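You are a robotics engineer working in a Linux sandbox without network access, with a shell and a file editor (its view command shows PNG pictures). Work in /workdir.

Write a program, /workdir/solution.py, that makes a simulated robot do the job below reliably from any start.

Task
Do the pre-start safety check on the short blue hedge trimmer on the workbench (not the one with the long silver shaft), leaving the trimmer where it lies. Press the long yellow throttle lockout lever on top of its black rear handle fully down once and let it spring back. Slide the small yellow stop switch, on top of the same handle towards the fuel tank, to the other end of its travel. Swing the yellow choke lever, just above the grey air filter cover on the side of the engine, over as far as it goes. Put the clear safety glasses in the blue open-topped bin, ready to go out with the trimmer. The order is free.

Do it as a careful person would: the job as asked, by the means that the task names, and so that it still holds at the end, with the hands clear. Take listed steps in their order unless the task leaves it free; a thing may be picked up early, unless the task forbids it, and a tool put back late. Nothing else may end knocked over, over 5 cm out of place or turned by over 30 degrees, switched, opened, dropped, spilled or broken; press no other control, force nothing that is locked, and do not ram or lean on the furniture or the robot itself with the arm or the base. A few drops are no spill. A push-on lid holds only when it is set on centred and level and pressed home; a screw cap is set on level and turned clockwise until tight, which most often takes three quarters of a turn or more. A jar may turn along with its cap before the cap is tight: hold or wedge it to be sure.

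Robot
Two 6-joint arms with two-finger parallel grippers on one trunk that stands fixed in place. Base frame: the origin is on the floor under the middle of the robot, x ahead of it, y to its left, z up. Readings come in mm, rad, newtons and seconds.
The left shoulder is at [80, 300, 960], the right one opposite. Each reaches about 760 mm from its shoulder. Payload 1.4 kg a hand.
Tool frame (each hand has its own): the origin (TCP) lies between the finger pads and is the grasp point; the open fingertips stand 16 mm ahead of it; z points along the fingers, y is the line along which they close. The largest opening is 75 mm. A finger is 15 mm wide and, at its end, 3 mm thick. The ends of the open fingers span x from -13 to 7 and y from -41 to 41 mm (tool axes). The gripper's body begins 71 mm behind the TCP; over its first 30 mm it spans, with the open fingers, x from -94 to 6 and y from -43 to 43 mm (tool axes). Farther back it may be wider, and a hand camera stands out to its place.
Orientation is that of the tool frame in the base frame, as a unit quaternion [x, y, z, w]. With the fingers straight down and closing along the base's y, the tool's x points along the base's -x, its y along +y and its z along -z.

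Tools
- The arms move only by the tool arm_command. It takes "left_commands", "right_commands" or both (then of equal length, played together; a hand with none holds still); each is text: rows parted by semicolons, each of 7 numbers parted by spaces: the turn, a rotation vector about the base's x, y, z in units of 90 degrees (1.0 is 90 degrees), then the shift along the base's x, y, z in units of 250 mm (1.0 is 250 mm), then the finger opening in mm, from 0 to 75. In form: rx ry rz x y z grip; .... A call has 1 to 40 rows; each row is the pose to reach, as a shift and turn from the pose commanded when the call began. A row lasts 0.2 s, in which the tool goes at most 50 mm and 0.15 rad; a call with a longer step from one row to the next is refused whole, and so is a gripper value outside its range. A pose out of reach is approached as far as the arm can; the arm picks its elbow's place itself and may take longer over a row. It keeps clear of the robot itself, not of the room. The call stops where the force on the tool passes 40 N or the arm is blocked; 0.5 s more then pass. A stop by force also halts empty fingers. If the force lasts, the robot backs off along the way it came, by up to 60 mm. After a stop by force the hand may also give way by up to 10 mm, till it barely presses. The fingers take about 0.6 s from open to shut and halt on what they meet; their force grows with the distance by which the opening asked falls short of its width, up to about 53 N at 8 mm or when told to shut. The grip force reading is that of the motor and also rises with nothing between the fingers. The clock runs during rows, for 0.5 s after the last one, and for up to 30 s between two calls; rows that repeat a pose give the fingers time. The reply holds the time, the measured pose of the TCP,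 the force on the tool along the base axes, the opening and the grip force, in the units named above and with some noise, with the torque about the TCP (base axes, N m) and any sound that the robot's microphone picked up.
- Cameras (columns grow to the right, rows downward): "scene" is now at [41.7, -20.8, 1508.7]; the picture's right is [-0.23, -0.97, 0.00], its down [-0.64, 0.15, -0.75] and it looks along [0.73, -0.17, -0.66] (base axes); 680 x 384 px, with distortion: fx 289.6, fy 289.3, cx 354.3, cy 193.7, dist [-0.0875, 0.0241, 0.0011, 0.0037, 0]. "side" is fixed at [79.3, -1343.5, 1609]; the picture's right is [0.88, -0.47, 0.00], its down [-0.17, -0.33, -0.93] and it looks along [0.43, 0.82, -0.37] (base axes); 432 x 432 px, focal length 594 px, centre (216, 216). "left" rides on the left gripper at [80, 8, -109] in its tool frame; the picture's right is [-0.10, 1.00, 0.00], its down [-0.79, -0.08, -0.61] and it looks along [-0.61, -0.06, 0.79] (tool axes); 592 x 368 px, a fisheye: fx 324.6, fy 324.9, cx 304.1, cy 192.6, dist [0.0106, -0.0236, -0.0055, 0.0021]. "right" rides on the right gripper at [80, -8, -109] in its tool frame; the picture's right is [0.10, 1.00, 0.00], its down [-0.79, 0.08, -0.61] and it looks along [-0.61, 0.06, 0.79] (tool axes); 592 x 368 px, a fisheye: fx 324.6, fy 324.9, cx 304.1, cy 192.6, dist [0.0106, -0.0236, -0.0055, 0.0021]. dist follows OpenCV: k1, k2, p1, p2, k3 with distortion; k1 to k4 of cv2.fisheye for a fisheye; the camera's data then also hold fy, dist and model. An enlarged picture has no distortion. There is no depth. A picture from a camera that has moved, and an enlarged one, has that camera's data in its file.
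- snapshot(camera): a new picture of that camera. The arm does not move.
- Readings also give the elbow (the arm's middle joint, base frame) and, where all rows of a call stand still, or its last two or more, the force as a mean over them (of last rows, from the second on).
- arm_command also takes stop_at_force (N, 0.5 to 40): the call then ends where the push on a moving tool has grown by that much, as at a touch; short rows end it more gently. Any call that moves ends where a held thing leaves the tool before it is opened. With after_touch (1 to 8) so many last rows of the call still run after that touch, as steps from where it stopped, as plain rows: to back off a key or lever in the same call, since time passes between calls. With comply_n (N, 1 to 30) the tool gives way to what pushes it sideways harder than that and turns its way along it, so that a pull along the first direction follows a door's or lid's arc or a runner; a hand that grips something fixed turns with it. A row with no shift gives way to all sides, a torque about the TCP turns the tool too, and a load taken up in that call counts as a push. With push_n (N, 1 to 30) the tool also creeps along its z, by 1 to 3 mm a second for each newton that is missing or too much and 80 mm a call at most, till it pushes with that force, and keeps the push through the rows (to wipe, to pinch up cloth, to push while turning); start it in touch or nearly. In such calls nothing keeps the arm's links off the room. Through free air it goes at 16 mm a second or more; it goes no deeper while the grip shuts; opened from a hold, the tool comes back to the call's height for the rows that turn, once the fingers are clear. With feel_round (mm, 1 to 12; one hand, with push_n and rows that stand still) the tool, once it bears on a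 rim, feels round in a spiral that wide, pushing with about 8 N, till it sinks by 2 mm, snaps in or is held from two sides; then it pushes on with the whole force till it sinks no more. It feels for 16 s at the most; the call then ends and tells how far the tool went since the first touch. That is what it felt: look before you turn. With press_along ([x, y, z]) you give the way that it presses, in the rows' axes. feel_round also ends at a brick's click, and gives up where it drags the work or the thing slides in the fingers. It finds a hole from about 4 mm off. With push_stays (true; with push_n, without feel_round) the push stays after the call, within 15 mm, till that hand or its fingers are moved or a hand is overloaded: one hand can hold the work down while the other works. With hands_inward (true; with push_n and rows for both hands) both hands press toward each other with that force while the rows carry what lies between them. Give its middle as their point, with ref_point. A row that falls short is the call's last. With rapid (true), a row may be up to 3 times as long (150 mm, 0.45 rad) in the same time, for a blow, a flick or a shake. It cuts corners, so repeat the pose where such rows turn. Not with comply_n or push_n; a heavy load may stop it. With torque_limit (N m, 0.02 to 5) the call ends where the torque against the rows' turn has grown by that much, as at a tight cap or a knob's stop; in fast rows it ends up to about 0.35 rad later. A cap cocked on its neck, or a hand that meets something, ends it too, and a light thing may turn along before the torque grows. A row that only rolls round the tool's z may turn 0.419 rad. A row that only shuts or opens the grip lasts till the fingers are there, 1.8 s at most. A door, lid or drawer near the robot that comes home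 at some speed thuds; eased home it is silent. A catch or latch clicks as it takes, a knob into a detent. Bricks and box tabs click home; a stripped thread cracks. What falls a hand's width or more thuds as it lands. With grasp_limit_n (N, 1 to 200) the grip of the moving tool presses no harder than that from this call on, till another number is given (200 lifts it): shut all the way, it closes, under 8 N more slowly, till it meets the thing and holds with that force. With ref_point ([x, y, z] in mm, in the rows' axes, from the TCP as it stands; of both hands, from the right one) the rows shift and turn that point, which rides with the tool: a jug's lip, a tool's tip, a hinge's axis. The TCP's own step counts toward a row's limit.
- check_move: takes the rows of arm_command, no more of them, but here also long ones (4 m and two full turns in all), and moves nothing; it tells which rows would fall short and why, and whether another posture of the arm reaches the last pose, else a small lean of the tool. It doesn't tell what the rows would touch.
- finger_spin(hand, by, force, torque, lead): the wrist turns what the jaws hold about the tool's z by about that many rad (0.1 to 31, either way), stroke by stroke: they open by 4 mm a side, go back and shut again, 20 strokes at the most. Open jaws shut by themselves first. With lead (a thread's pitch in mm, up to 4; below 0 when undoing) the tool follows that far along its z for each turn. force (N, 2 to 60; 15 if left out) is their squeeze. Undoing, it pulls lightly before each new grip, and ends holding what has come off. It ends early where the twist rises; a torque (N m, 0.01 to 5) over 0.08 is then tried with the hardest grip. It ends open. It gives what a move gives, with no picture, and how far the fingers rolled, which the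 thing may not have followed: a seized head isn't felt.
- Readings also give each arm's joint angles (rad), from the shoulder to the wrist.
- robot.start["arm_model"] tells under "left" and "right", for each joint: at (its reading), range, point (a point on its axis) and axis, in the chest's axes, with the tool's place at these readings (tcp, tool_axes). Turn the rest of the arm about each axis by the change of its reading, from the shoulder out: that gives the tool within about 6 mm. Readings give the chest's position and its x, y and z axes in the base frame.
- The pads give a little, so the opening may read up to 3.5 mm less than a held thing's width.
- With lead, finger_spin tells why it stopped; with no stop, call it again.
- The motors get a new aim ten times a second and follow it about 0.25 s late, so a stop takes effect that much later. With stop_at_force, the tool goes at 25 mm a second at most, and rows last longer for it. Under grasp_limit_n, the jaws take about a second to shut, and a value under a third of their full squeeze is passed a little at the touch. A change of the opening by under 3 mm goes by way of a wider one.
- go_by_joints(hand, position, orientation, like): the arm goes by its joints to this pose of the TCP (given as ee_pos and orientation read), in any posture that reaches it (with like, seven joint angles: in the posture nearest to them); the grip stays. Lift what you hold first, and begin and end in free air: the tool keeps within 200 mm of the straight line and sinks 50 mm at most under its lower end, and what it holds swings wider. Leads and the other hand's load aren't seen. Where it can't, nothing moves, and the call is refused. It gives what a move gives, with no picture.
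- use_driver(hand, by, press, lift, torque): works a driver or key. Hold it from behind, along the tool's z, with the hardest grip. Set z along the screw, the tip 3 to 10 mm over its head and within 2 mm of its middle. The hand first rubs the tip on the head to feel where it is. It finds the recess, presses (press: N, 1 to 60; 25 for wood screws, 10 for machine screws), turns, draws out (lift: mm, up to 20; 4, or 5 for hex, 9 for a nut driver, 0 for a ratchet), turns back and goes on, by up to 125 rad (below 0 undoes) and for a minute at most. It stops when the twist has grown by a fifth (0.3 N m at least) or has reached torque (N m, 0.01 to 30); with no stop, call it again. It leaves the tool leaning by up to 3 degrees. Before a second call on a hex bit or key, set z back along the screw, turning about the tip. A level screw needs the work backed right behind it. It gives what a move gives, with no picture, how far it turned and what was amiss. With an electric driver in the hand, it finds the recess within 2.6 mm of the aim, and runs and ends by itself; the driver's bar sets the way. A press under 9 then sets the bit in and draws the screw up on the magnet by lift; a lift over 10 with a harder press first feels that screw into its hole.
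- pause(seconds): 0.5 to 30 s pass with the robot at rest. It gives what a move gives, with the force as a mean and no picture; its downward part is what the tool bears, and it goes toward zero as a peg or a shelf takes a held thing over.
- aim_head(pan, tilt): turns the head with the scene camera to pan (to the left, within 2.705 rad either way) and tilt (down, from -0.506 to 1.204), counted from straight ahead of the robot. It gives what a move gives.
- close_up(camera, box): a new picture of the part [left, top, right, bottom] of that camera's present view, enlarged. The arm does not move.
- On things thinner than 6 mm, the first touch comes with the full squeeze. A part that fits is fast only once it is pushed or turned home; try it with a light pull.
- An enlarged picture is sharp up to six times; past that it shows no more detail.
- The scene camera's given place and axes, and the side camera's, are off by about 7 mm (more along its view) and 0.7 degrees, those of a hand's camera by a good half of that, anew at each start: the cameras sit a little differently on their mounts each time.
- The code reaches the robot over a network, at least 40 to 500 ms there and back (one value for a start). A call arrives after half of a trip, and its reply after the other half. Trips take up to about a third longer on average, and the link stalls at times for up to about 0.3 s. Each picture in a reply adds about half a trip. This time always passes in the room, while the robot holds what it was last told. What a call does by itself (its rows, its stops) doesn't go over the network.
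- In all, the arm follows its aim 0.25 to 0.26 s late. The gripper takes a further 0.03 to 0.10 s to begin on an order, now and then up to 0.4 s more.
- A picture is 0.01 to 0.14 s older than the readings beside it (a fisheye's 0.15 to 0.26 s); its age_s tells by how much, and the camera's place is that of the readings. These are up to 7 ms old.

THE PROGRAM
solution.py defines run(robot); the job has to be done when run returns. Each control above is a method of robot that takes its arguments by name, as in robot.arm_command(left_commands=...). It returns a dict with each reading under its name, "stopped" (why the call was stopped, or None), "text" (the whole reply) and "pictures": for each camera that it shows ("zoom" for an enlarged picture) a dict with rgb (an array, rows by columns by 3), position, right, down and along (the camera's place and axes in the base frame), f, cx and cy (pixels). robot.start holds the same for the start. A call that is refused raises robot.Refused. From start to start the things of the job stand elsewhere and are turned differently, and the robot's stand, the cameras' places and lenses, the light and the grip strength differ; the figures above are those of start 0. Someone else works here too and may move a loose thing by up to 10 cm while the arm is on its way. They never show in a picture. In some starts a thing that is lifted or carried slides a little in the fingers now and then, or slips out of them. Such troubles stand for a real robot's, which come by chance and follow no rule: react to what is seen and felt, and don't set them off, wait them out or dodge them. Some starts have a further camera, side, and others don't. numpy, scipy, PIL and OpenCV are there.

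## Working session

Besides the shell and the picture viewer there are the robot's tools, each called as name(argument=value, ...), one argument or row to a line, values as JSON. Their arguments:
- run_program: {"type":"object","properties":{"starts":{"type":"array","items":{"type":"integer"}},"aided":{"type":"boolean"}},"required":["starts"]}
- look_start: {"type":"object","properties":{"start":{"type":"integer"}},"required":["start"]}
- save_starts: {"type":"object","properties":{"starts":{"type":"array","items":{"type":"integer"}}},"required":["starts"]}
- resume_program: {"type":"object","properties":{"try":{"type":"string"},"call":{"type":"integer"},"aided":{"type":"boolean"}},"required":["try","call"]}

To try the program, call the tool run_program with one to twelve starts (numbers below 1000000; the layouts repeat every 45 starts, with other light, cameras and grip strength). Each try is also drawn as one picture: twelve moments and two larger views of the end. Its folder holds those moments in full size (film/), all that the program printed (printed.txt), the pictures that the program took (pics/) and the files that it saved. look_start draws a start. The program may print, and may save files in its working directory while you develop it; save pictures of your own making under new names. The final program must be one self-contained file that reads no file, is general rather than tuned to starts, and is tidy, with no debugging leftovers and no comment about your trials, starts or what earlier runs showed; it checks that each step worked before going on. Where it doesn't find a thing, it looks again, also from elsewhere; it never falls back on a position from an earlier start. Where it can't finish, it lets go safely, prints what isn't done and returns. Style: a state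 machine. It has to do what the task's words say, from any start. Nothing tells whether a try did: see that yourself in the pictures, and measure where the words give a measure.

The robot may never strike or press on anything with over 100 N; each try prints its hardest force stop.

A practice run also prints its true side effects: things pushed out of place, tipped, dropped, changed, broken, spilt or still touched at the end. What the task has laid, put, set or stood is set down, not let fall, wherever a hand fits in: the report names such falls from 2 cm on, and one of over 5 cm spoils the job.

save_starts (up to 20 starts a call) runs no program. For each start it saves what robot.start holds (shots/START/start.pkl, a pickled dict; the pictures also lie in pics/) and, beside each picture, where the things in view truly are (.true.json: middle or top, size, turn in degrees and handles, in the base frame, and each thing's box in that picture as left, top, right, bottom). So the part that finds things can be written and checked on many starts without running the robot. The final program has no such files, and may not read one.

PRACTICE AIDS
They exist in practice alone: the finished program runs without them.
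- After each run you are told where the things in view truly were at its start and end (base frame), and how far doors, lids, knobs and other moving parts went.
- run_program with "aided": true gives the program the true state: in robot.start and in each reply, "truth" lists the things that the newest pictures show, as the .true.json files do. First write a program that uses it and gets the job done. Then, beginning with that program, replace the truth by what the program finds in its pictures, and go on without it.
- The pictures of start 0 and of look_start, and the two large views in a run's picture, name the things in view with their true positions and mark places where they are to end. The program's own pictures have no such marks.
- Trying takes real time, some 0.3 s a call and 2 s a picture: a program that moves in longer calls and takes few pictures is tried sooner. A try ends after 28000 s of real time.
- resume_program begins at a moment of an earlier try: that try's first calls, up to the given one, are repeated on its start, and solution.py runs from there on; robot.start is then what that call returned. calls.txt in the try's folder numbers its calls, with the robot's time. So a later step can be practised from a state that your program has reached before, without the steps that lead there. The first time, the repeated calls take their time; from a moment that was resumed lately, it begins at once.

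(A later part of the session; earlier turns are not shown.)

```bash
cd /workdir/dev; cat src/50_job.py
```

```text
# ---------------------------------------------------------------- the job

class Job:
    """A state machine: each state is a method that returns the next one, or None at the end."""

    TASKS = {"glasses": "putting the safety glasses in the bin", "lever": "pressing the throttle lockout lever",
             "switch": "sliding the stop switch", "choke": "swinging the choke lever"}
    TRIES = 8        # for each task
    PATIENCE = 16    # troubles in all

    def __init__(self, robot):
        self.robot = robot
        self.arms = [Arm(robot, side) for side in ("left", "right")]
        self.head = Head(robot)
        self.trimmer, self.bin = Trimmer(), Bin()
        self.glasses = Glasses(self.trimmer)
        self.done = dict.fromkeys(self.TASKS, False)
        self.tries, self.troubles = collections.Counter(), 0
        self.sighted = {}       # where each thing was found
        self.arm = None         # the arm at work
        self.edge = None        # a frame on the bench's front edge
        self.plan = None        # how it is to take the glasses to the bin
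        self.grips_tried = []   # the hand's poses for picking them up so far
        self.taken_at = None    # where it picked them up, while it holds them

    # ---- states

    def stow(self):
        """Brings the hands up from in front of the bench."""
        self.trimmer.pose = self.trimmer.guess(self.head.view)
        for arm in self.arms:
            x, y, z = arm.pose.p
            arm.move(Pose(arm.pose.R, [x - 15, y, max(z, BENCH_Z + 90)]))
            arm.play(arm.path((arm.posture_at(arm.pose)[0], *FOLDED)))
        return self.survey

    def survey(self):
        """Rests the arms, finds the trimmer and reads how its switch and choke stand."""
        for arm in self.arms:
            self.clear_view(arm)
        self.arm = None
        self.head.face(self.work_area().mean(0))
        if not self.find(self.trimmer, self.head, self.wide_views()):
            raise Trouble("the trimmer could not be found")
        self.done.update({name: self.trimmer.states[name] > 0.91 for name in ("switch", "choke")})
        return self.next_task

    def next_task(self):
        states = {"glasses": self.find_glasses, "lever": self.press_lever,
                  "switch": self.slide_switch, "choke": self.swing_choke}
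        for task, state in states.items():
            if not self.done[task] and self.tries[task] < self.TRIES:
                self.tries[task] += 1
                note("TASK", task, self.tries[task])  #DEV
                return state
        return self.finish

    def find_glasses(self):
        glasses = self.glasses
        glasses.forget()
        if not self.find(self.bin, self.head, self.wide_views()):
            raise Trouble("the bin could not be found")
        if not self.find(glasses, self.head, self.close_views()):
            arm = self.take_up(self.arms_near(self.bin)[0])
            self.find(glasses, arm, self.hand_views(arm))
        if glasses.pose and not self.bin.holds(glasses.pose(GLASSES_MIDDLE)):
            return self.plan_glasses
        return self.inspect_bin

    def plan_glasses(self):
        room, glasses = self.room(self.glasses), self.glasses.pose
        self.edge = bench_edge(self.head.face(glasses.p), self.trimmer.pose)
        spots = free_spots(self.edge, room, glasses)
        self.plan = Transfer(self.arms_near(self.bin), room, glasses, self.bin.pose, spots, self.grips_tried)
        self.take_up(self.plan.arm)
        return self.pick_glasses

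    def pick_glasses(self):
        arm, glasses, plan = self.arm, self.glasses, self.plan
        planned, frame = glasses.pose @ plan.grip, turn("x", plan.rest)
        self.travel(arm, arm.posture_at(held_off(planned, STAND_OFF)), plan.gap)
        self.grips_tried.append(planned)
        self.look(glasses, plan.grip.p, 24)
        self.bring(glasses, held_off(plan.grip, 32, frame[2]), vec(6, 3.5, 4), frame=frame)
        self.bring(glasses, plan.grip, vec(6, 5, 4), step=10, frame=frame)
        arm.set_fingers(0, 15)
        note("gap", arm.gap)  #DEV
        if arm.gap < EMPTY_GAP:
            raise Trouble("the fingers missed the glasses")
        arm.trail, self.taken_at = [], arm.pose
        arm.move(arm.raised(arm.pose, 55), step=15)
        self.check_load(arm.look())
        if not plan.stage:
            return self.carry_glasses
        self.set_down(plan.stage.shifted(self.taken_at.p - planned.p))
        return self.survey

    def carry_glasses(self):
        """Takes the glasses to where the hand has a good view of the bin, keeping them over the bench if it can."""
        arm, plan = self.arm, self.plan
        hover = arm.posture_at(plan.over_bin(HOVERS[0]))

        def cost(pose):
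            return norm(arm.posture_at(pose) - hover) + 0.7 * max(0, 60 - self.edge.local(pose(plan.load.p))[0])

        self.check_load(self.view_bin(cost))
        self.aim_release(0.7)
        return self.place_glasses

    def place_glasses(self):
        """Comes down in steps, checking the glasses and the bin at each one."""
        arm, plan = self.arm, self.plan
        self.travel(arm, arm.posture_at(plan.over_bin(HOVERS[0])))
        for above, height in zip(HOVERS[:1] + HOVERS, HOVERS):
            arm.move(plan.over_bin(above), plan.over_bin(height), step=15)
            arm.mark()
            view = arm.look()
            self.check_load(view)
            if self.bin_was_moved():
                arm.retrace()
                plan.renew(self.room(self.glasses), self.bin.pose)
                return self.carry_glasses
            if self.bin.track(view, 20):
                self.aim_release(0.3)
        self.let_go(plan.over_bin(HOVERS[-1]), plan.over_bin(-5))
        return self.inspect_bin

    def inspect_bin(self):
        """Looks into the bin, and again from elsewhere for the parts of its floor that were hidden."""
        arm, eyes = self.take_up(self.arms_near(self.bin)[0]), []

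        def cost(pose):
            eye, framed = pose(HAND_CAMERA), arm.can_see(pose.local(self.bin.pose(BIN_EDGES[:, :3])))
            repeats = sum(norm(eye - earlier) < 100 for earlier in eyes)
            return repeats - self.bin.floor_seen(eye, *eyes) - framed.mean() / (1 + 2 * len(eyes))

        for _ in range(3):
            view = self.view_bin(cost, 75, squints=(0, -25, 25))
            self.done["glasses"] = self.bin.shows_glasses(view)
            note(GLASSES_TRUE())  #DEV
            if self.done["glasses"]:
                return self.next_task
            eyes.append(view.eye)
        raise Trouble("the glasses are not seen in the bin")

    def press_lever(self):
        arm, trimmer = self.approach("lever", LEVER_GAP), self.trimmer
        for force in (12, 25):
            arm.set_fingers(0, force)
            self.done["lever"] = abs(arm.gap - HANDLE_GAP) < 4 and not trimmer.lever_is_up(arm.look())
            note("gap", arm.gap, self.done["lever"], TRUE())  #DEV
            if self.done["lever"]:
                break
        arm.set_fingers(LEVER_GAP)
        arm.retrace()
        if not self.done["lever"]:
            raise Trouble("the lockout lever did not go all the way down")
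        if not trimmer.lever_is_up(self.look(trimmer, PARTS["lever"][0].mean(0), 8)):
            raise Trouble("the lockout lever was not seen to spring back")
        return self.next_task

    def slide_switch(self):
        arm, trimmer = self.approach("switch", SWITCH_GAP), self.trimmer
        arm.set_fingers(0, 10)
        note("gap", arm.gap)  #DEV
        arm.set_fingers(SWITCH_GAP - 6)
        arm.retrace()
        view = self.look(trimmer, PARTS["switch"][0].mean(0), 8, unsure=["switch"])
        trimmer.states["switch"] = trimmer.state_of(view, "switch")
        self.done["switch"] = trimmer.states["switch"] > 0.8
        if not self.done["switch"]:
            raise Trouble("the stop switch did not go all the way")
        return self.next_task

    def swing_choke(self):
        """Leans the finger on the lever's end and draws it outwards at an even height; the survey checks it."""
        arm, frame = self.approach("choke", CHOKE_GAP), self.trimmer.pose
        del arm.trail[1:]    # straight out afterwards, so as not to brush the lever back
        hooked = arm.pose.turned(rotation(np.radians(8) * frame.R[:, 0]), arm.pose(RIGHT_TIP))
        arm.move(hooked.shifted((30 - 12 * self.trimmer.states["choke"]) * frame.R[:, 1]), step=6)
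        for x in range(-68, -97, -3):
            tip = frame.local(arm.pose(RIGHT_TIP))
            note("  push", tip.round(), arm.force.round())  #DEV
            push = np.clip([x - tip[0], 2, CHOKE_HEIGHT - tip[2]], [-5, 0, -3], [0, 2, 1])
            arm.move(arm.pose.shifted(frame.R @ push))
        arm.move(arm.pose.shifted(-15 * frame.R[:, 0]), step=8)
        arm.retrace()
        return self.survey

    def recover(self):
        """Lets go safely and backs away."""
        if self.arm:
            if self.arm.gap < EMPTY_GAP:
                self.taken_at = None
            if not self.taken_at and self.arm.grip == 0:
                self.arm.set_fingers(min(75, self.arm.gap + 18))
            self.arm.retrace()
            if self.taken_at:
                self.set_down(self.taken_at)
        return self.survey if self.troubles < self.PATIENCE else self.finish

    def finish(self):
        if self.arm:
            self.travel(self.arm, self.arm.rests[0])
        return None

    def state_after(self, trouble):
        print(f"Trouble: {trouble}.")
        note("TROUBLE", trouble)  #DEV
        self.troubles += 1
        return self.recover if self.troubles < self.PATIENCE + 3 else None

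    def report(self):
        undone = [words for task, words in self.TASKS.items() if not self.done[task]]
        print(f"Not done: {'; '.join(undone)}." if undone else "The whole job is done.")

    # ---- looking round

    def find(self, thing, camera, views):
        if any(thing.search(view, camera) for view in views):
            self.sighted[thing] = thing.pose
            return True
        return False

    def work_area(self):
        """Points round the trimmer and what lies near it, which the head should be able to see."""
        return self.trimmer.pose(grid_of([-200, 0], np.linspace(-650, 200, 8), [40]))

    def wide_views(self):
        yield self.head.view
        for heading in (0, -45, 45, -80, 80):
            yield self.head.face(turn("z", heading) @ [650, 0, BENCH_Z])

    def bench_places(self):
        """Places all over the bench, starting from between the trimmer and the bin."""
        middle = (self.trimmer.pose.p + self.bin.pose.p) / 2 - 120 * self.trimmer.pose.R[:, 0]
        return [middle + self.trimmer.pose.R @ offset for offset in sorted(grid_of([0, 250], span(700, 350), [0]), key=norm)]

    def close_views(self):
        return (self.head.zoom(place, 620) for place in self.bench_places())

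    def hand_views(self, arm):
        """Views of the nearer places from the hand, for what glare or clutter hides from the head."""
        for place in self.bench_places()[:4]:
            for pose in self.viewpoints(place, (45, 35, 55, 25), (380, 330, 440))[:1]:
                self.travel(arm, arm.posture_at(pose), 75)
                yield arm.look()

    def viewpoints(self, point, rises, distances, turns=(0,), rolls=(0,), squints=(0,)):
        """Poses in free air and easy reach from which the hand's camera shows the point beyond the fingertips,
        or with a squint to one side of them."""
        arm, (rise, distance, aside, roll, squint) = self.arm, grid_of(rises, distances, turns, rolls, squints).T
        sight = tool_axes(bearing(point - arm.base) + aside, rise, roll)
        axes = sight @ turn("x", squint) @ turn("y", 20)
        poses = Pose(axes, point - distance[:, None] * sight[:, :, 2] - axes @ HAND_CAMERA)
        poses = poses[(arm.ease(poses) > 8) & (arm.posture_at(poses)[:, 2] > 42)]
        return poses[self.leeways(arm, poses).min(0) > 45]

    # ---- moving about

    def room(self, *without):
        return [BENCH] + [(thing.pose, thing.boxes) for thing in (self.trimmer, self.bin, self.glasses)
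                          if thing.pose and thing not in without]

    def leeways(self, arm, poses):
        """How near the arm and its load come to each thing (rows) at each of the poses (columns)."""
        laden = arm is self.arm and self.taken_at
        centres, radii = arm.spheres(poses, 0 if laden else max(arm.gap, 40))
        if laden:
            centres, radii = np.hstack([centres, poses(self.plan.load(GLASSES))]), np.r_[radii, np.full(len(GLASSES), 2)]
        room = self.room(self.bin, self.glasses if laden else None)
        room += [(self.bin.pose, BIN_BLOCK)] if self.bin.pose else []
        return np.array([clearance([item], centres, radii) for item in room])

    def travel(self, arm, posture, grip=None):
        """To the posture, by that one of several ways which best keeps clear of things."""
        ends = np.array([arm.posture_at(arm.pose), posture], float)
        if not np.isfinite(ends).all():
            raise Trouble(f"the place is out of the {arm.side} arm's reach")
        ways = [[*(ends - np.outer(lifts, np.eye(6)[1])), posture] for lifts in grid_of(*[[0, 8, 16, 28]] * 2)]
        if not self.taken_at:
            ways += [[(ends[1, 0], *FOLDED), posture], [*[(swing, *FOLDED) for swing in ends[:, 0]], posture]]

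        def cost(path):
            return (np.maximum(60 - self.leeways(arm, path), 0) ** 2).sum() + 60 * len(path.p)

        best = min((arm.path(*way) for way in ways), key=cost)
        note("  travel", arm.side, len(best.p), self.leeways(arm, best).min(1).round())  #DEV
        arm.play(best, grip)

    def clear_view(self, arm):
        """Rests the arm where it hides least of the work from the head."""
        sights = np.linspace(self.head.view.eye, self.work_area(), 25)

        def hiding(posture):
            pose, joints = arm.forward(vec(*posture))
            links = np.vstack([np.linspace(arm.base, joints[0], 4), arm.spheres(pose, 0)[0][::3]])
            return self.leeways(arm, pose).min() < 50, (norm(sights[:, :, None] - links).min((0, 2)) < 90).sum()

        self.rest(arm, min(arm.rests, key=hiding))

    def rest(self, arm, posture):
        if np.abs(arm.posture_at(arm.pose) - posture).max() > 5:
            self.travel(arm, posture)

    def arms_near(self, thing):
        return sorted(self.arms, key=lambda arm: norm(thing.pose.p - arm.base))

    def take_up(self, arm):
        """Makes this the arm at work and folds the other one aside."""
        if arm is not self.arm:
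            other, = set(self.arms) - {arm}
            self.rest(other, other.rests[0])
            self.arm = arm
            ARM[0] = arm  #DEV
        if arm.camera_shift is None:
            self.calibrate(arm)
        return arm

    def calibrate(self, arm):
        """Holds the open hand up against the ceiling to find where its camera sits."""
        for swing in (0, 25, -25):
            self.travel(arm, (self.trimmer.pose.yaw + swing, *RAISED), 75)
            picture = self.robot.close_up(camera=arm.side, box=[174, 20, 434, 280])["pictures"]["zoom"]
            shift = camera_shift(View(picture), arm.pose, arm.gap)
            note("shift", arm.side, shift if shift is None else shift.round(1))  #DEV
            if shift is not None and norm(shift) < 20:
                arm.camera_shift = shift
                return
        raise Trouble(f"the {arm.side} camera does not show the fingertips")

    # ---- working by the hand's camera

    def look(self, thing, target, reach=0, **options):
        view = self.arm.look()
        if not thing.track(view, target, reach, **options):
            raise Trouble(f"the {thing.name} could not be recognised from the hand")
        return view

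    def bring(self, thing, goal, tolerance, step=15, frame=np.eye(3)):
        """Brings the hand to a pose in the thing's frame, correcting by sight; `frame` turns that to the tolerance's."""
        arm, strain = self.arm, np.zeros(3)

        def error(pose):
            return frame @ (goal(TIP) - thing.pose.local(pose(TIP)))

        arm.mark()
        for attempt in range(15):
            before = norm(error(arm.pose))
            pose = arm.pointing_at(thing.pose(goal(TIP)))
            if attempt == 0 or (np.abs(error(pose)) > 0.8 * tolerance).any():
                pose = thing.pose @ goal
            q0, e0, lead0 = arm.posture_at(arm.pose), error(arm.pose), arm.lead  #DEV
            arm.move(pose, step=step)
            note("   bring", attempt, e0.round(), error(arm.pose).round(), "want", (arm.posture_at(pose) - q0).round(1), "got", (arm.posture_at(arm.pose) - q0).round(1), "lead", (arm.lead - lead0).round(1), arm.force.round())  #DEV
            strain = strain + error(arm.pose) if norm(error(arm.pose)) > 0.7 * before else np.zeros(3)
            if norm(strain) > 14:
                break
            if attempt % 3 == 2 or (np.abs(error(arm.pose)) < 0.8 * tolerance).all():
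                self.look(thing, goal(TIP))
                if (np.abs(error(arm.pose)) < tolerance).all():
                    return
        raise Trouble(f"the hand could not be lined up with the {thing.name}")

    def approach(self, control, grip):
        """Takes the arm that reaches the control best along its route; returns that arm."""
        trimmer, (route_of, skews) = self.trimmer, ROUTES[control]

        def comfort(option):
            arm, skew = option
            ease = min(arm.ease(self.sighted[trimmer] @ pose) for pose, _ in route_of(skew))
            return min(ease, 12) - abs(skew) / 3 + (arm is self.arm)

        arm, skew = max(itertools.product(self.arms, skews), key=comfort)
        note(control, arm.side, skew, round(comfort((arm, skew))))  #DEV
        route = route_of(skew)
        target = route[-1][0](TIP)
        if norm(self.take_up(arm).pose.p - trimmer.pose(target)) > 160:
            trimmer.pose, middle = self.sighted[trimmer], target * [1, 0.75, 0.85]
            for pose in self.viewpoints(trimmer.pose(middle), (20, 10, 30), (330, 380, 290, 450))[:1]:
                self.travel(arm, arm.posture_at(pose), grip)
                self.look(trimmer, middle, 45)
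        self.travel(arm, arm.posture_at(trimmer.pose @ route[0][0]), grip)
        self.look(trimmer, target, 15)
        for pose, tolerance in route[1:]:
            self.bring(trimmer, pose, tolerance, step=max(6, min(15, norm(trimmer.pose(pose.p) - arm.pose.p) / 3)))
        return arm

    # ---- handling the glasses

    def view_bin(self, cost, grip=None, squints=(0,)):
        """A picture in which the hand has recognised the bin, from a viewpoint of low cost."""
        arm, middle = self.arm, self.bin.pose([0, 0, 45])
        poses = self.viewpoints(middle, range(20, 90, 8), (280, 320, 360, 410), span(45, 15), span(90, 30), squints)
        for pose in sorted(poses, key=cost)[:60:20]:
            self.travel(arm, arm.posture_at(pose), grip)
            view = arm.look()
            if self.bin.track(view, 110):
                return view
        raise Trouble("the bin could not be recognised from the hand")

    def bin_was_moved(self):
        """Has the head look past the arm at the bin, and notes its place if that has changed."""
        before = self.sighted[self.bin]
        view = self.head.zoom(before(BIN_MIDDLE), 680)
        self.arm.mask(view)
        pose, overlap, share = self.bin.fit(view, before, 100, span(24, 12))
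        pose = grounded(view, self.bin.steadied(view, pose, before), np.zeros((1, 3)))
        moved = overlap > 0.7 and share > 0.55 and norm(pose(BIN_INSIDE) - before(BIN_INSIDE)).max() > 18
        log(self.bin, view, pose, f"watch {overlap:.2f}/{share:.2f} d={norm(pose(BIN_INSIDE) - before(BIN_INSIDE)).max():.0f} {moved}", True)  #DEV
        if moved:
            self.bin.pose = self.sighted[self.bin] = pose
        return moved

    def aim_release(self, freedom):
        """Adapts the plan to the bin as just seen. That looks tilted by as much as the hand is; the way to it is not."""
        seen, upright = self.bin.pose @ self.plan.release, turn("z", self.sighted[self.bin].yaw) @ self.bin.pose.R.T
        self.bin.pose = self.bin.pose.shifted(seen.turned(upright, self.arm.pose.p).p - seen.p)
        room = [(self.bin.pose, np.vstack([BIN_BOXES, GROUND])), (self.trimmer.pose, TRIMMER_BOXES)]
        self.plan.adapt(room, self.bin.pose, freedom)

    def check_load(self, view):
        """Makes sure that the glasses are still held, and sees how they sit in the fingers."""
        arm, glasses = self.arm, self.glasses
        note("  load", arm.gap, GLASSES_TRUE())  #DEV
        if arm.gap < EMPTY_GAP:
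            raise Trouble("the glasses slipped out of the fingers")
        glasses.pose = arm.pose @ self.plan.load
        if behind_boxes(self.bin.pose.local(view.eye), self.bin.pose.local(glasses.pose(GLASSES)), BIN_BOXES).mean() < 0.1:
            glasses.track_held(view, arm.pose)
            self.plan.load = arm.pose.inverse() @ glasses.pose

    def let_go(self, above, pose):
        """Sets the glasses down at the pose, and feels just over them that they do not hang on a finger."""
        arm = self.arm
        arm.move(above, step=15)
        for back, up in ((0, 48), (48, 0), (55, 25), (0, 0)):
            arm.steer(pose, step=8)
            note("release", (pose.p - arm.pose.p).round(1), arm.gap, arm.force); arm.look(); note(GLASSES_TRUE())  #DEV
            arm.set_fingers(self.plan.gap)
            if back or up:
                arm.steer(arm.raised(arm.pose.backed(back), up), step=10)
                arm.set_fingers(0, 15)
                note("gap", arm.gap)  #DEV
                if arm.gap < EMPTY_GAP:
                    break
        self.taken_at = None
        self.glasses.forget()
        arm.retrace()

    def set_down(self, pose):
        """Sets the glasses down on the bench, with the hand at this pose."""
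        arm = self.arm
        self.travel(arm, arm.posture_at(arm.raised(pose, 80)))
        arm.mark()
        self.let_go(arm.raised(pose, 45), arm.raised(pose, -4))


def run(robot):
    job = Job(robot)
    state = job.stow
    while state:
        try:
            state = state()
        except (Trouble, robot.Refused) as trouble:
            state = job.state_after(trouble)
    job.report()
```

```bash
cd /workdir/dev; cat src/20_trimmer.py src/25_things.py src/39_controls.py src/90_dev.py; cat tv.py; cat ed.py sm.py nt.sh
```

```text
# ---------------------------------------------------------------- the trimmer
#
# Its frame: origin on the bench under the fuel cap, y towards the rear handle, x away from the
# air filter's side.

SCREWS = vec([-14.2, 211.3, 80.4, 3.8, 1], [-14.5, 191.4, 20.2, 3.8, 1], [-14.8, 91.0, 17.3, 2.6, 1],
             [-18.0, 31.8, 23.7, 4.6, 1], [-18.0, 3.3, 23.5, 4.6, 1], [-17.8, 48.0, 84.2, 2.6, 1],
             [-14.7, 103.4, 129.0, 2.4, 1], [-15.0, 86.0, 131.4, 3.6, 1], [-55.3, -163.8, 166.0, 3, -1],
             [-49.0, -172.6, 126.5, 3, -1], [-49.5, -173.1, 57.5, 3, -1], [-55.6, -53.6, 145.7, 3, -1])
HANDLE_TOP = vec([62, 145], [85, 141.5], [100, 138], [118, 134], [150, 125.5], [170, 117])
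SWITCH_TRAVEL = 11 * unit(vec(0, -0.99, 0.15))
CHOKE_PIVOT, CHOKE_TRAVEL = vec(-58, -117, 145.3), 45.0
ENGINE = vec(-55, 55, -186, -30, 30, 181)
TRIMMER_BOXES = vec(ENGINE, [-45, 45, -135, -35, 0, 200], [-62, 15, -62, 8, 190, 212],
                    [-100, -55, -166, -84, 0, 140], [-112, -100, -135, -113, 90, 118],
                    [-48, 48, -40, 48, 0, 130], [-24, 24, -24, 24, 0, 152], [-16, 16, 45, 70, 0, 145],
                    [-16, 16, 70, 170, 0, 120], [-16, 16, 170, 225, 0, 115],
                    [-112, 114, -255, -205, 0, 120], [-112, 114, -272, -226, 120, 211],
                    [-70, 70, -310, -170, 0, 160])


def prism(profile, half_width):
    return vec(*[[x, y, z] for y, z in profile for x in (-half_width, half_width)])


def column(plan, low, high):
    return vec(*[[x, y, z] for x, y in plan for z in (low, high)])


def handle_top(y):
    return np.interp(y, *HANDLE_TOP.T)


COVER = column([(side * x, y) for side in (-1, 1) for x, y in
                [(33.5, -30.2), (53.8, -50.4), (53.8, -173.8), (42.4, -184.5)]], 160.2, 178.8)
PARTS = {    # the corners of each part's core and the radius by which it is rounded
    "cap": (column([turn("z", a)[:2, 0] * 22.6 for a in range(0, 360, 10)], 131.5, 150.5), 0.8),
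    "knob": (box_corners([-105.2, -124.0, 103.7], [3.3, 1.2, 11], -30), 2.5),
    "trigger": (prism([(114.1, 93.4), (112.1, 84.5), (108.9, 76.5), (87.2, 96.7)], 4.3), 1.5),
    "lever": (prism([(117.3, 133), (140.3, 133.4), (151.6, 131.4), (160.2, 128.4), (163, 125.5),
                     (164.7, 116.2)], 3.5), 2.0),
    "switch": (box_corners([0, 79.9, 145], [4.4, 3.0, 2.2], -8.6), 1.3),
    "choke": (box_corners([-62.3, -130.7, 145.3], [10.7, 13.5, 3.6]), 1.3),
}


def part_corners(name, state):
    """The corners of a part in the trimmer's frame after this share of its travel."""
    corners = PARTS[name][0]
    if name == "choke":
        swung = (corners - CHOKE_PIVOT) @ turn("z", CHOKE_TRAVEL * state) + CHOKE_PIVOT
        return np.minimum(swung, [-56.5, np.inf, np.inf])    # the rest lies inside the engine
    return corners + SWITCH_TRAVEL * state


def part_cues(view, pose, name, state, reach):
    radius = PARTS[name][1]
    points, normals = outline(view, pose, part_corners(name, state))
    heights = points[:, 2]
    clear = {"trigger": heights < 92, "choke": heights > 145, "knob": heights > 0,
             "cap": ~behind_boxes(pose.local(view.eye), points - [0, 3, 0], ENGINE[None])
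             }.get(name, heights + radius > handle_top(points[:, 1]) + 2)
    return line_cues(view, pose, points[clear], normals[clear], view.yellow_edges, reach, radius)


def cover_cues(view, pose, reach):
    """The two ends and the near lower edge of the engine's blue cover."""
    points, normals = outline(view, pose, COVER, 3)
    ends = (points[:, 2] > 161) & (points[:, 2] < 177)
    lower = grid_of([-53.8], np.arange(-170, -52, 6), [160.2])
    points = np.vstack([points[ends], lower])
    normals = np.vstack([normals[ends], across(view, pose, lower, vec(0, 1, 0))])
    return line_cues(view, pose, points, normals, view.blue_edges, reach, 1.5)


def trimmer_cues(states):
    """The cues of the fixed parts and of the controls whose states are given."""
    def find(view, pose, reach):
        parts = {"cap": 0, "knob": 0, "trigger": 0, "lever": 0, **states}
        return np.vstack([disc_cues(view, pose, SCREWS, reach), cover_cues(view, pose, reach)]
                         + [part_cues(view, pose, name, state, reach) for name, state in parts.items()])
    return find


def trimmer_marks(view, softness):
    yellow = vec([-22, 0, 141], [-18, 12, 141], [-18, -10, 141], [-108, -120, 111], [-108, -124, 104],
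                 [-108, -128, 97], [-73, -123, 147], [-73, -136, 147], [-5, 140, 132], [-5, 153, 129],
                 [-5, 76, 146], [-5, 104, 88])
    black = vec([-14, 72, 120], [-14, 95, 116], [-14, 125, 120], [-14, 150, 104], [-14, 175, 97],
                [-14, 203, 62], [-14, 191, 38], [-14, 150, 20], [-14, 110, 20], [-14, 60, 24], [-14, 58, 90])
    blue = grid_of([-55], np.linspace(-140, -55, 6), [164, 175])
    return [(blur(yellowness(view.rgb), softness), yellow), (blur(darkness(view.rgb), softness), black),
            (blur(blueness(view.rgb), softness), blue)]


# ---------------------------------------------------------------- the glasses
#
# Their frame: origin on the bench under the middle of the folded glasses, x along them, y towards
# the temples.

def curve(count, *knots):
    """Points along a smooth curve through the knots, each followed by its tangent."""
    spline, along = CubicSpline(np.linspace(0, 1, len(knots)), knots), np.linspace(0.02, 0.98, count)
    return np.c_[spline(along), unit(spline(along, 1))]


def mirrored(*knots):
    return np.vstack([vec(*knots[:0:-1]) * [-1, 1, 1], knots])


def lens_foot(x):
    return np.interp(np.abs(x), [0, 15, 35, 55, 68], [20, 2, 0, 6, 20])


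BROW = curve(27, *mirrored([0, -18.9, 41.8], [26.6, -16.1, 41.9], [49, -5.4, 42], [68, 11.9, 42.1]))
NOSE = curve(7, *mirrored([0, -16.4, 26.1], [5.4, -16.2, 23.1], [10, -15.9, 13.3], [12.1, -15.5, 7]))
TEMPLES = np.vstack([curve(8, [-66, 28.7, 34.1], [-22, 30.6, 33.4]), curve(7, [62, 21.9, 33.9], [22, 23.2, 33.1])])
TEMPLE_ENDS = np.vstack([curve(12, [-19, 30.7, 33], [2, 30.8, 29.5], [24, 31.3, 20], [41, 32.2, 6.1]),
                         curve(12, [19, 23.2, 33], [-2, 24.5, 29.5], [-24, 25.7, 20.3], [-41, 25.8, 6.8])])
WHITE_PARTS = np.vstack([BROW, NOSE, TEMPLES])
GLASSES_LINES = np.vstack([WHITE_PARTS, TEMPLE_ENDS])[:, :3]
LENS_FOOT = np.c_[BROW[::2, :2], lens_foot(BROW[::2, 0])]
HINGES = vec([-72, -67.3, 7, 19.5, 23, 41], [67.3, 72, 7, 19.5, 23, 41])
BEHIND_LENS = np.vstack([TEMPLES[:, :3], TEMPLE_ENDS[:, :3], grid_of([-70, 70], [13, 19], [24, 32, 39]),
                         [[68, 22, 34], [-70, 28, 34]]])
GLASSES = np.vstack([BROW[::2, :3], LENS_FOOT, BEHIND_LENS[::2]])
GLASSES_MIDDLE = vec(0, 3, 25)
RESTS = (0, 90, -90, 180)    # turns about their length: upright, on the lens, on the temples, upside down


def resting(rest, place):
    """The pose in which the glasses lie on the bench that way, with their middle over the place."""
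    axes = turn("x", rest)
    return Pose(axes, [*(place - axes @ GLASSES_MIDDLE)[:2], BENCH_Z - (GLASSES @ axes[2]).min()])


def ridges(view, scale):
    """How much each pixel looks like a thin white line and like a thin black one."""
    disc = cv2.getStructuringElement(cv2.MORPH_ELLIPSE, (2 * int(5 * scale + 1) + 1,) * 2)
    white = cv2.morphologyEx(np.log(view.rgb.min(-1) + 10), cv2.MORPH_TOPHAT, disc)
    black = cv2.morphologyEx(np.log(view.rgb.max(-1) + 10), cv2.MORPH_BLACKHAT, disc)
    return 8 * blur(white, scale), 3 * blur(black, 1.3 * scale)


def glasses_marks(images, softness):
    white, black = (blur(cv2.dilate(ramp(image, 1, 3.5), np.ones((int(2 * softness) | 1,) * 2)), softness / 2)
                    for image in images)
    white, black = (image - blur(image, 5 * softness) for image in (white, black))
    return [(white, BROW[1::3, :3]), (white, TEMPLES[::2, :3]), (black, TEMPLE_ENDS[1::2, :3])]


def glasses_features(view, pose):
    """The white lines, black lines and hinge outlines that should show: points, and directions across them."""
    features = [(parts[:, :3], across(view, pose, parts[:, :3], parts[:, 3:])) for parts in (WHITE_PARTS, TEMPLE_ENDS)]
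    for hinge in HINGES:
        corners = grid_of(*hinge.reshape(3, 2))
        if view.pixels_per_mm(pose(corners[0])) > 1.8:
            features.append(outline(view, pose, corners, 3))
    eye = pose.local(view.eye)
    showing = [~behind_boxes(eye, points + 7 * unit(eye - points), HINGES) for points, _ in features]
    return [(points[shown], normals[shown]) for (points, normals), shown in zip(features, showing)]


def fit_glasses(view, images, pose, pivot, slack):
    """As refine, for the glasses; returns the pose and the share of their features that is seen."""
    ratings = [functools.partial(sample, image) for image in images] + [view.white_edges] * 2

    def cues(view, pose, reach):
        return np.vstack([line_cues(view, pose, *feature, rating, reach, weight=1)
                          for feature, rating in zip(glasses_features(view, pose), ratings)])

    pose, agreeing = refine(view, pose, cues, (7, 4, 2.5, 2), pivot, slack)
    return pose, share_seen(view, pose, np.vstack([points for points, _ in glasses_features(view, pose)]), agreeing, 45)


# ---------------------------------------------------------------- the bin
#
# Its frame: origin on the bench under its middle, y away from its low end.

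def bin_edges(x, front, back, top, low, corner):
    """Points along the bin's outer edges: place, tangent and the radius of the rounding there."""
    a, b, c = x - corner, front + corner, back - corner
    edges = [([-a, back, z], [a, back, z], 0) for z in (0, top)] + [([-a, front, z], [a, front, z], 0) for z in (0, low)]
    for side in (-1, 1):
        edges += [([side * x, b, z], [side * x, c, z], 0) for z in (0, top)]
        edges += [([side * a, y, 0], [side * a, y, top], corner) for y in (b, c)]
    return vec(*[[*point, *unit(np.subtract(end, start)), radius] for start, end, radius in edges
                 for point in np.linspace(start, end, 12)[1:-1]])


BIN_EDGES = bin_edges(73.6, -117, 117, 123.8, 64.5, 6)
BIN_FLOOR = 3.0
BIN_WALLS = vec([-74, -70, -117, 117, 0, 124], [70, 74, -117, 117, 0, 124], [-74, 74, 113, 117, 0, 124],
                [-74, 74, -117, -113, 0, 65], [-74, -63, -117, -113, 0, 124], [63, 74, -117, -113, 0, 124],
                [-74, 74, 106, 117, 98, 118])
BIN_BOXES = np.vstack([BIN_WALLS, [-74, 74, -117, 117, 0, BIN_FLOOR]])
BIN_BLOCK = vec([-75, 75, -118, 118, 0, 125])
BIN_LABEL = vec([-53, 53, -119, -117, 29, 54])
BIN_MIDDLE = vec(0, 0, 62)
BIN_INSIDE = grid_of(span(50, 25), span(90, 30), [25])


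def bin_overlap(view, middle, radius):
    """A function that rates poses of the bin by how well it would cover the blue seen round `middle`."""
    points = grid_of(span(radius, 10), span(radius, 10), [0]) @ view.facing(middle)
    points = middle + points[(norm(points) < radius) & view.shows(view.project(middle + points))]
    blue, cool = (sample(image(view.rgb), view.project(points)) for image in (blueness, coolness))

    def rate(pose):
        eye, ends = pose.local(view.eye), pose.local(view.eye + 4 * (points - view.eye))
        covered = behind_boxes(eye, ends, BIN_BOXES) & ~(behind_boxes(eye, ends, BIN_LABEL) & (eye[1] < BIN_LABEL[0, 2]))
        return blue[covered].sum() / (blue.sum() + (1 - cool[covered]).sum() + 1)
    return rate


def bin_outline(view, pose):
    """The points of the bin's edges that show against the room, and their outward directions there."""
    eye, (points, tangents, radii) = pose.local(view.eye), np.split(BIN_EDGES, [3, 6], 1)
    aside = unit(np.cross(tangents, points - eye))
    left, right = (behind_boxes(eye, eye + 4 * (points + side * aside * (radii + 6) - eye), BIN_BOXES)
                   for side in (-1, 1))
    outward = aside * np.where(left, 1, -1)[:, None]
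    return (points + outward * radii)[left != right], outward[left != right]


def bin_cues(view, pose, reach):
    points, outward = bin_outline(view, pose)
    normals = unit(view.project(pose(points + outward)) - view.project(pose(points)))
    return line_cues(view, pose, points, normals, view.bin_edges, reach, weight=1)


# ---------------------------------------------------------------- the ways to the controls
#
# A route lists poses of the hand in the trimmer's frame, each with the tolerance to which it is to
# be met; the first one is in free air. `skew` turns the hand away from square for an easier reach.

LEVER_GAP, SWITCH_GAP, CHOKE_GAP = 62, 42, 75
RIGHT_TIP, CHOKE_HEIGHT = TIP - [0, CHOKE_GAP / 2, 0], 144
HANDLE_GAP = 34    # with the fingers shut on the handle and the lever down


def lever_route(skew):
    """The open fingers go over and under the handle, behind the trigger, to squeeze the lever down."""
    up = vec(0, 0.326, 0.946)
    axes = rotation(np.radians(skew) * up) @ tool_axes(0, 0, 71)
    end = Pose(axes, vec(3, 151, 133.3) - 21.5 * up).backed(16)
    return [(end.backed(70), None), (end.backed(30), vec(3, 2, 2)), (end, vec(2, 2, 2))]


def switch_route(skew):
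    """One finger comes down behind the switch and one before the handle's end, to draw the two together."""
    axes = tool_axes(skew, 12, 15)
    over = at_tip(axes, vec(3, 72, 152))
    return [(over.shifted(turn("z", skew) @ [-63, 0, 8]), None), (over, vec(2, 2, 2)),
            (at_tip(axes, vec(3, 71.5, 139)), vec(2, 2, 1.5))]


def choke_route(skew):
    """The right finger alone slips in between the lever's end and the plug lead."""
    axes = tool_axes(skew + 3, 15)
    steps = [([-135, -144, 172], None), ([-97, -146, 154], vec(6, 3, 3)),
             ([-82, -147.3, 146.5], vec(3.5, 1, 1.5)), ([-65.5, -147.6, CHOKE_HEIGHT], vec(2, 2, 1.5))]
    return [(Pose(axes, tip - axes @ RIGHT_TIP), tolerance) for tip, tolerance in steps]


ROUTES = {"lever": (lever_route, (0, -8, 8, -16, 16)), "switch": (switch_route, (0, -8, 8, -16, 16)),
          "choke": (choke_route, (0, -6, 8, 16))}
import pickle  #DEV
LOG = []; LAST = {}; ARM = [None]  #DEV
def note(*a):  #DEV
    if __name__ == "sol": print(*a)  #DEV
    else:  #DEV
        with open("notes.txt", "a") as f: print(*a, file=f)  #DEV
def TRUE():  #DEV
    return {t["name"].split()[-2]: t.get("now") for t in LAST.get("truth", []) if t["name"].split()[-2] in ("lockout", "stop", "choke", "throttle")}  #DEV
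def describe(arm, room, G, B, hand, load, rel):  #DEV
    pts = rel(load(GLASSES)); lean = np.degrees(norm(rotvec_of((hand @ load).R)))  #DEV
    return f"x={hand.p[0]:.0f} dip={np.degrees(np.arccos(abs(load.R[2, 0]))):.0f} fwd={load(GLASSES_MIDDLE)[0]:.0f} lean={lean:.0f} q={G and arm.posture_at(G @ hand).round().astype(int).tolist()} -> fall={rel(load(GLASSES_MIDDLE))[2] - 28:.0f} low={pts[:, 2].min() - 3:.0f} tilt={np.degrees(np.arccos((rel @ load).R[2, 2])):.0f} roll={elevation(rel.R[:, 1]):.0f} clear={clearance(room, *arm.spheres(B @ rel, 26)):.0f} q={np.nan_to_num(arm.posture_at(B @ rel)).round().astype(int).tolist()}"  #DEV
def log(thing, view, pose, text, found, **more):  #DEV
    arm = ARM[0] if view.fisheye else None; extra = ""  #DEV
    if arm and thing.pose is not None:  #DEV
        d = thing.pose.inverse() @ pose; tip = pose.local(arm.pose(TIP))  #DEV
        extra = f"j={norm(d(tip) - tip):.0f}/{np.degrees(norm(rotvec_of(d.R))):.0f} tip={tip.round().astype(int)} gap={arm.gap:.0f}"  #DEV
    else: extra = f"{pose.p.round().astype(int)} {pose.yaw:.0f}"  #DEV
    note(f" L{len(LOG)} {thing.name[0]} {text}{'' if found else ' LOST'} {extra}", *(TRUE().values() if thing.name == 'trimmer' else ()))  #DEV
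    LOG.append(dict(name=thing.name, view={k: (cv2.imencode('.png', v.astype(np.uint8))[1] if k in ('rgb', 'blind') else v) for k, v in view.__dict__.items() if 'edges' not in k}, pose=(pose.R, pose.p), prior=thing.pose and (thing.pose.R, thing.pose.p), tool=arm and (arm.pose.R, arm.pose.p), gap=arm and arm.gap, states=dict(getattr(thing, 'states', {})), truth=LAST.get("truth"), found=found, **more))  #DEV
    if __name__ != "sol":  #DEV
        with open(f"log{(len(LOG) - 1) // 40}.pkl", "ab") as f: pickle.dump(LOG[-1], f)  #DEV
    LOG[-1] = None  #DEV
def GLASSES_TRUE(): return [(t["centre"], t.get("yaw"), t.get("tilt"), t.get("foot_top_z")) for t in LAST["truth"] if t["name"] in ("safety glasses", "parts bin")]  #DEV
from lg import *
from pl0 import tr,Rb
L=load('054_start294'); r=Rb(); r.start=tr.start(24); j=Job(r); arm=j.arm=j.arms[1]
Z=np.zeros((1,3))
j.trimmer.pose=grounded(L[6]['v'],L[6]['P'],Z); j.bin.pose=grounded(L[7]['v'],L[7]['P'],Z); G=grounded(L[9]['v'],L[9]['P'],GLASSES)
arm.pose=L[14]['T']; arm.gap=6; j.taken_at=L[13]['T']
class P: pass
j.plan=P(); j.plan.load=arm.pose.inverse()@L[14]['P']
j.edge=Pose(j.trimmer.pose.R,j.trimmer.pose([-212,0,0]))
print('offset hand-head',(L[13]['P'].p-G.p).round(), 'start',arm.posture_at(arm.pose).round(), j.leeways(arm,arm.pose).round())
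hover=arm.posture_at(arm.raised(arm.forward(vec(-11,60,29,31,26,-6))[0],195))
cost=lambda pose: norm(arm.posture_at(pose) - hover) + 0.7 * max(0, 60 - j.edge.local(pose(j.plan.load.p))[0])
poses=j.viewpoints(j.bin.pose([0,0,45]), range(20, 90, 8), (280, 320, 360, 410), span(45, 15), span(90, 30)); p=sorted(poses,key=cost)[0]
print(arm.posture_at(p).round())
def play(best,grip):
    print(j.leeways(arm,best)[1].round()); print(arm.posture_at(best)[:10].round()); print(j.trimmer.pose.local(best(j.plan.load(GLASSES_MIDDLE)))[:10].round())
    c,rad=arm.spheres(best,0); print(clearance([(j.trimmer.pose,TRIMMER_BOXES)],c,rad).round())
arm.play=play; j.travel(arm,arm.posture_at(p))
def sub(path,a,b):
    path='/workdir/dev/src/'+path; s=open(path).read(); assert s.count(a)==1,(path,a,s.count(a)); open(path,'w').write(s.replace(a,b))
def cut(path,a,b,new):
    path='/workdir/dev/src/'+path; s=open(path).read(); assert s.count(a)==1,(path,a,s.count(a)); i=s.index(a); j=s.index(b,i); open(path,'w').write(s[:i]+new+s[j:])
import sys,glob,re
for d in sorted(glob.glob(f'/workdir/runs/{sys.argv[1]}_*')):
    try: N=open(d+'/notes.txt').read().split('\n')
    except: print(d,'no notes'); continue
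    print('==',d.split('/')[-1],open(d+'/calls.txt').read().split('\n')[-2][:14])
    out=[]
    for l in N:
        l=re.sub(r'\s+',' ',l).strip().replace('. ',' ').replace('.]',']').replace('.0,',',').replace('.0]',']')
        if l.startswith('plan'): out.append(re.sub(r' q=\[[^]]*\]','',l[l.index('x='):]))
        elif re.match(r'TROUBLE|~~|!!|pale',l) or 'LOST' in l: out.append(l[:90])
        elif l.startswith('TASK') and not l.endswith(' 1'): out.append(l)
        elif l.startswith('gap'): out.append(' '.join(l.split()[:2]))
        elif re.match(r'(switch|choke) \d',l): out.append(l[0]+l.split()[1])
        elif re.match(r'(switch|choke|lever) [lr]',l): out.append(l[0].upper()+l.split()[1][0]+l.split()[2])
    print(' | '.join(out))
#!/bin/bash
for d in /workdir/runs/$1; do echo "== $d"; sed '/TASK lever/q' $d/notes.txt | grep -v 'bring\|travel\|switch\|choke\| t [0-9]\|^ L[0-9]* b .*\] [-0-9]*$\|  load\|^shift\| rest \| up \[' | sed 's/ q=None//; s/\.0\([],]\)/\1/g; s/, (\[[5-8].*$//; s/ gap=[0-9]*//; s/  */ /g; s/^replan \([0-9]*\).*fall=\([-0-9]*\).*/re \1 f\2/; s/ fwd=[-0-9]*//; s/, / /g' | cut -c1-150 | head -${2:-60} | tr '\n' '|'; echo; done
```

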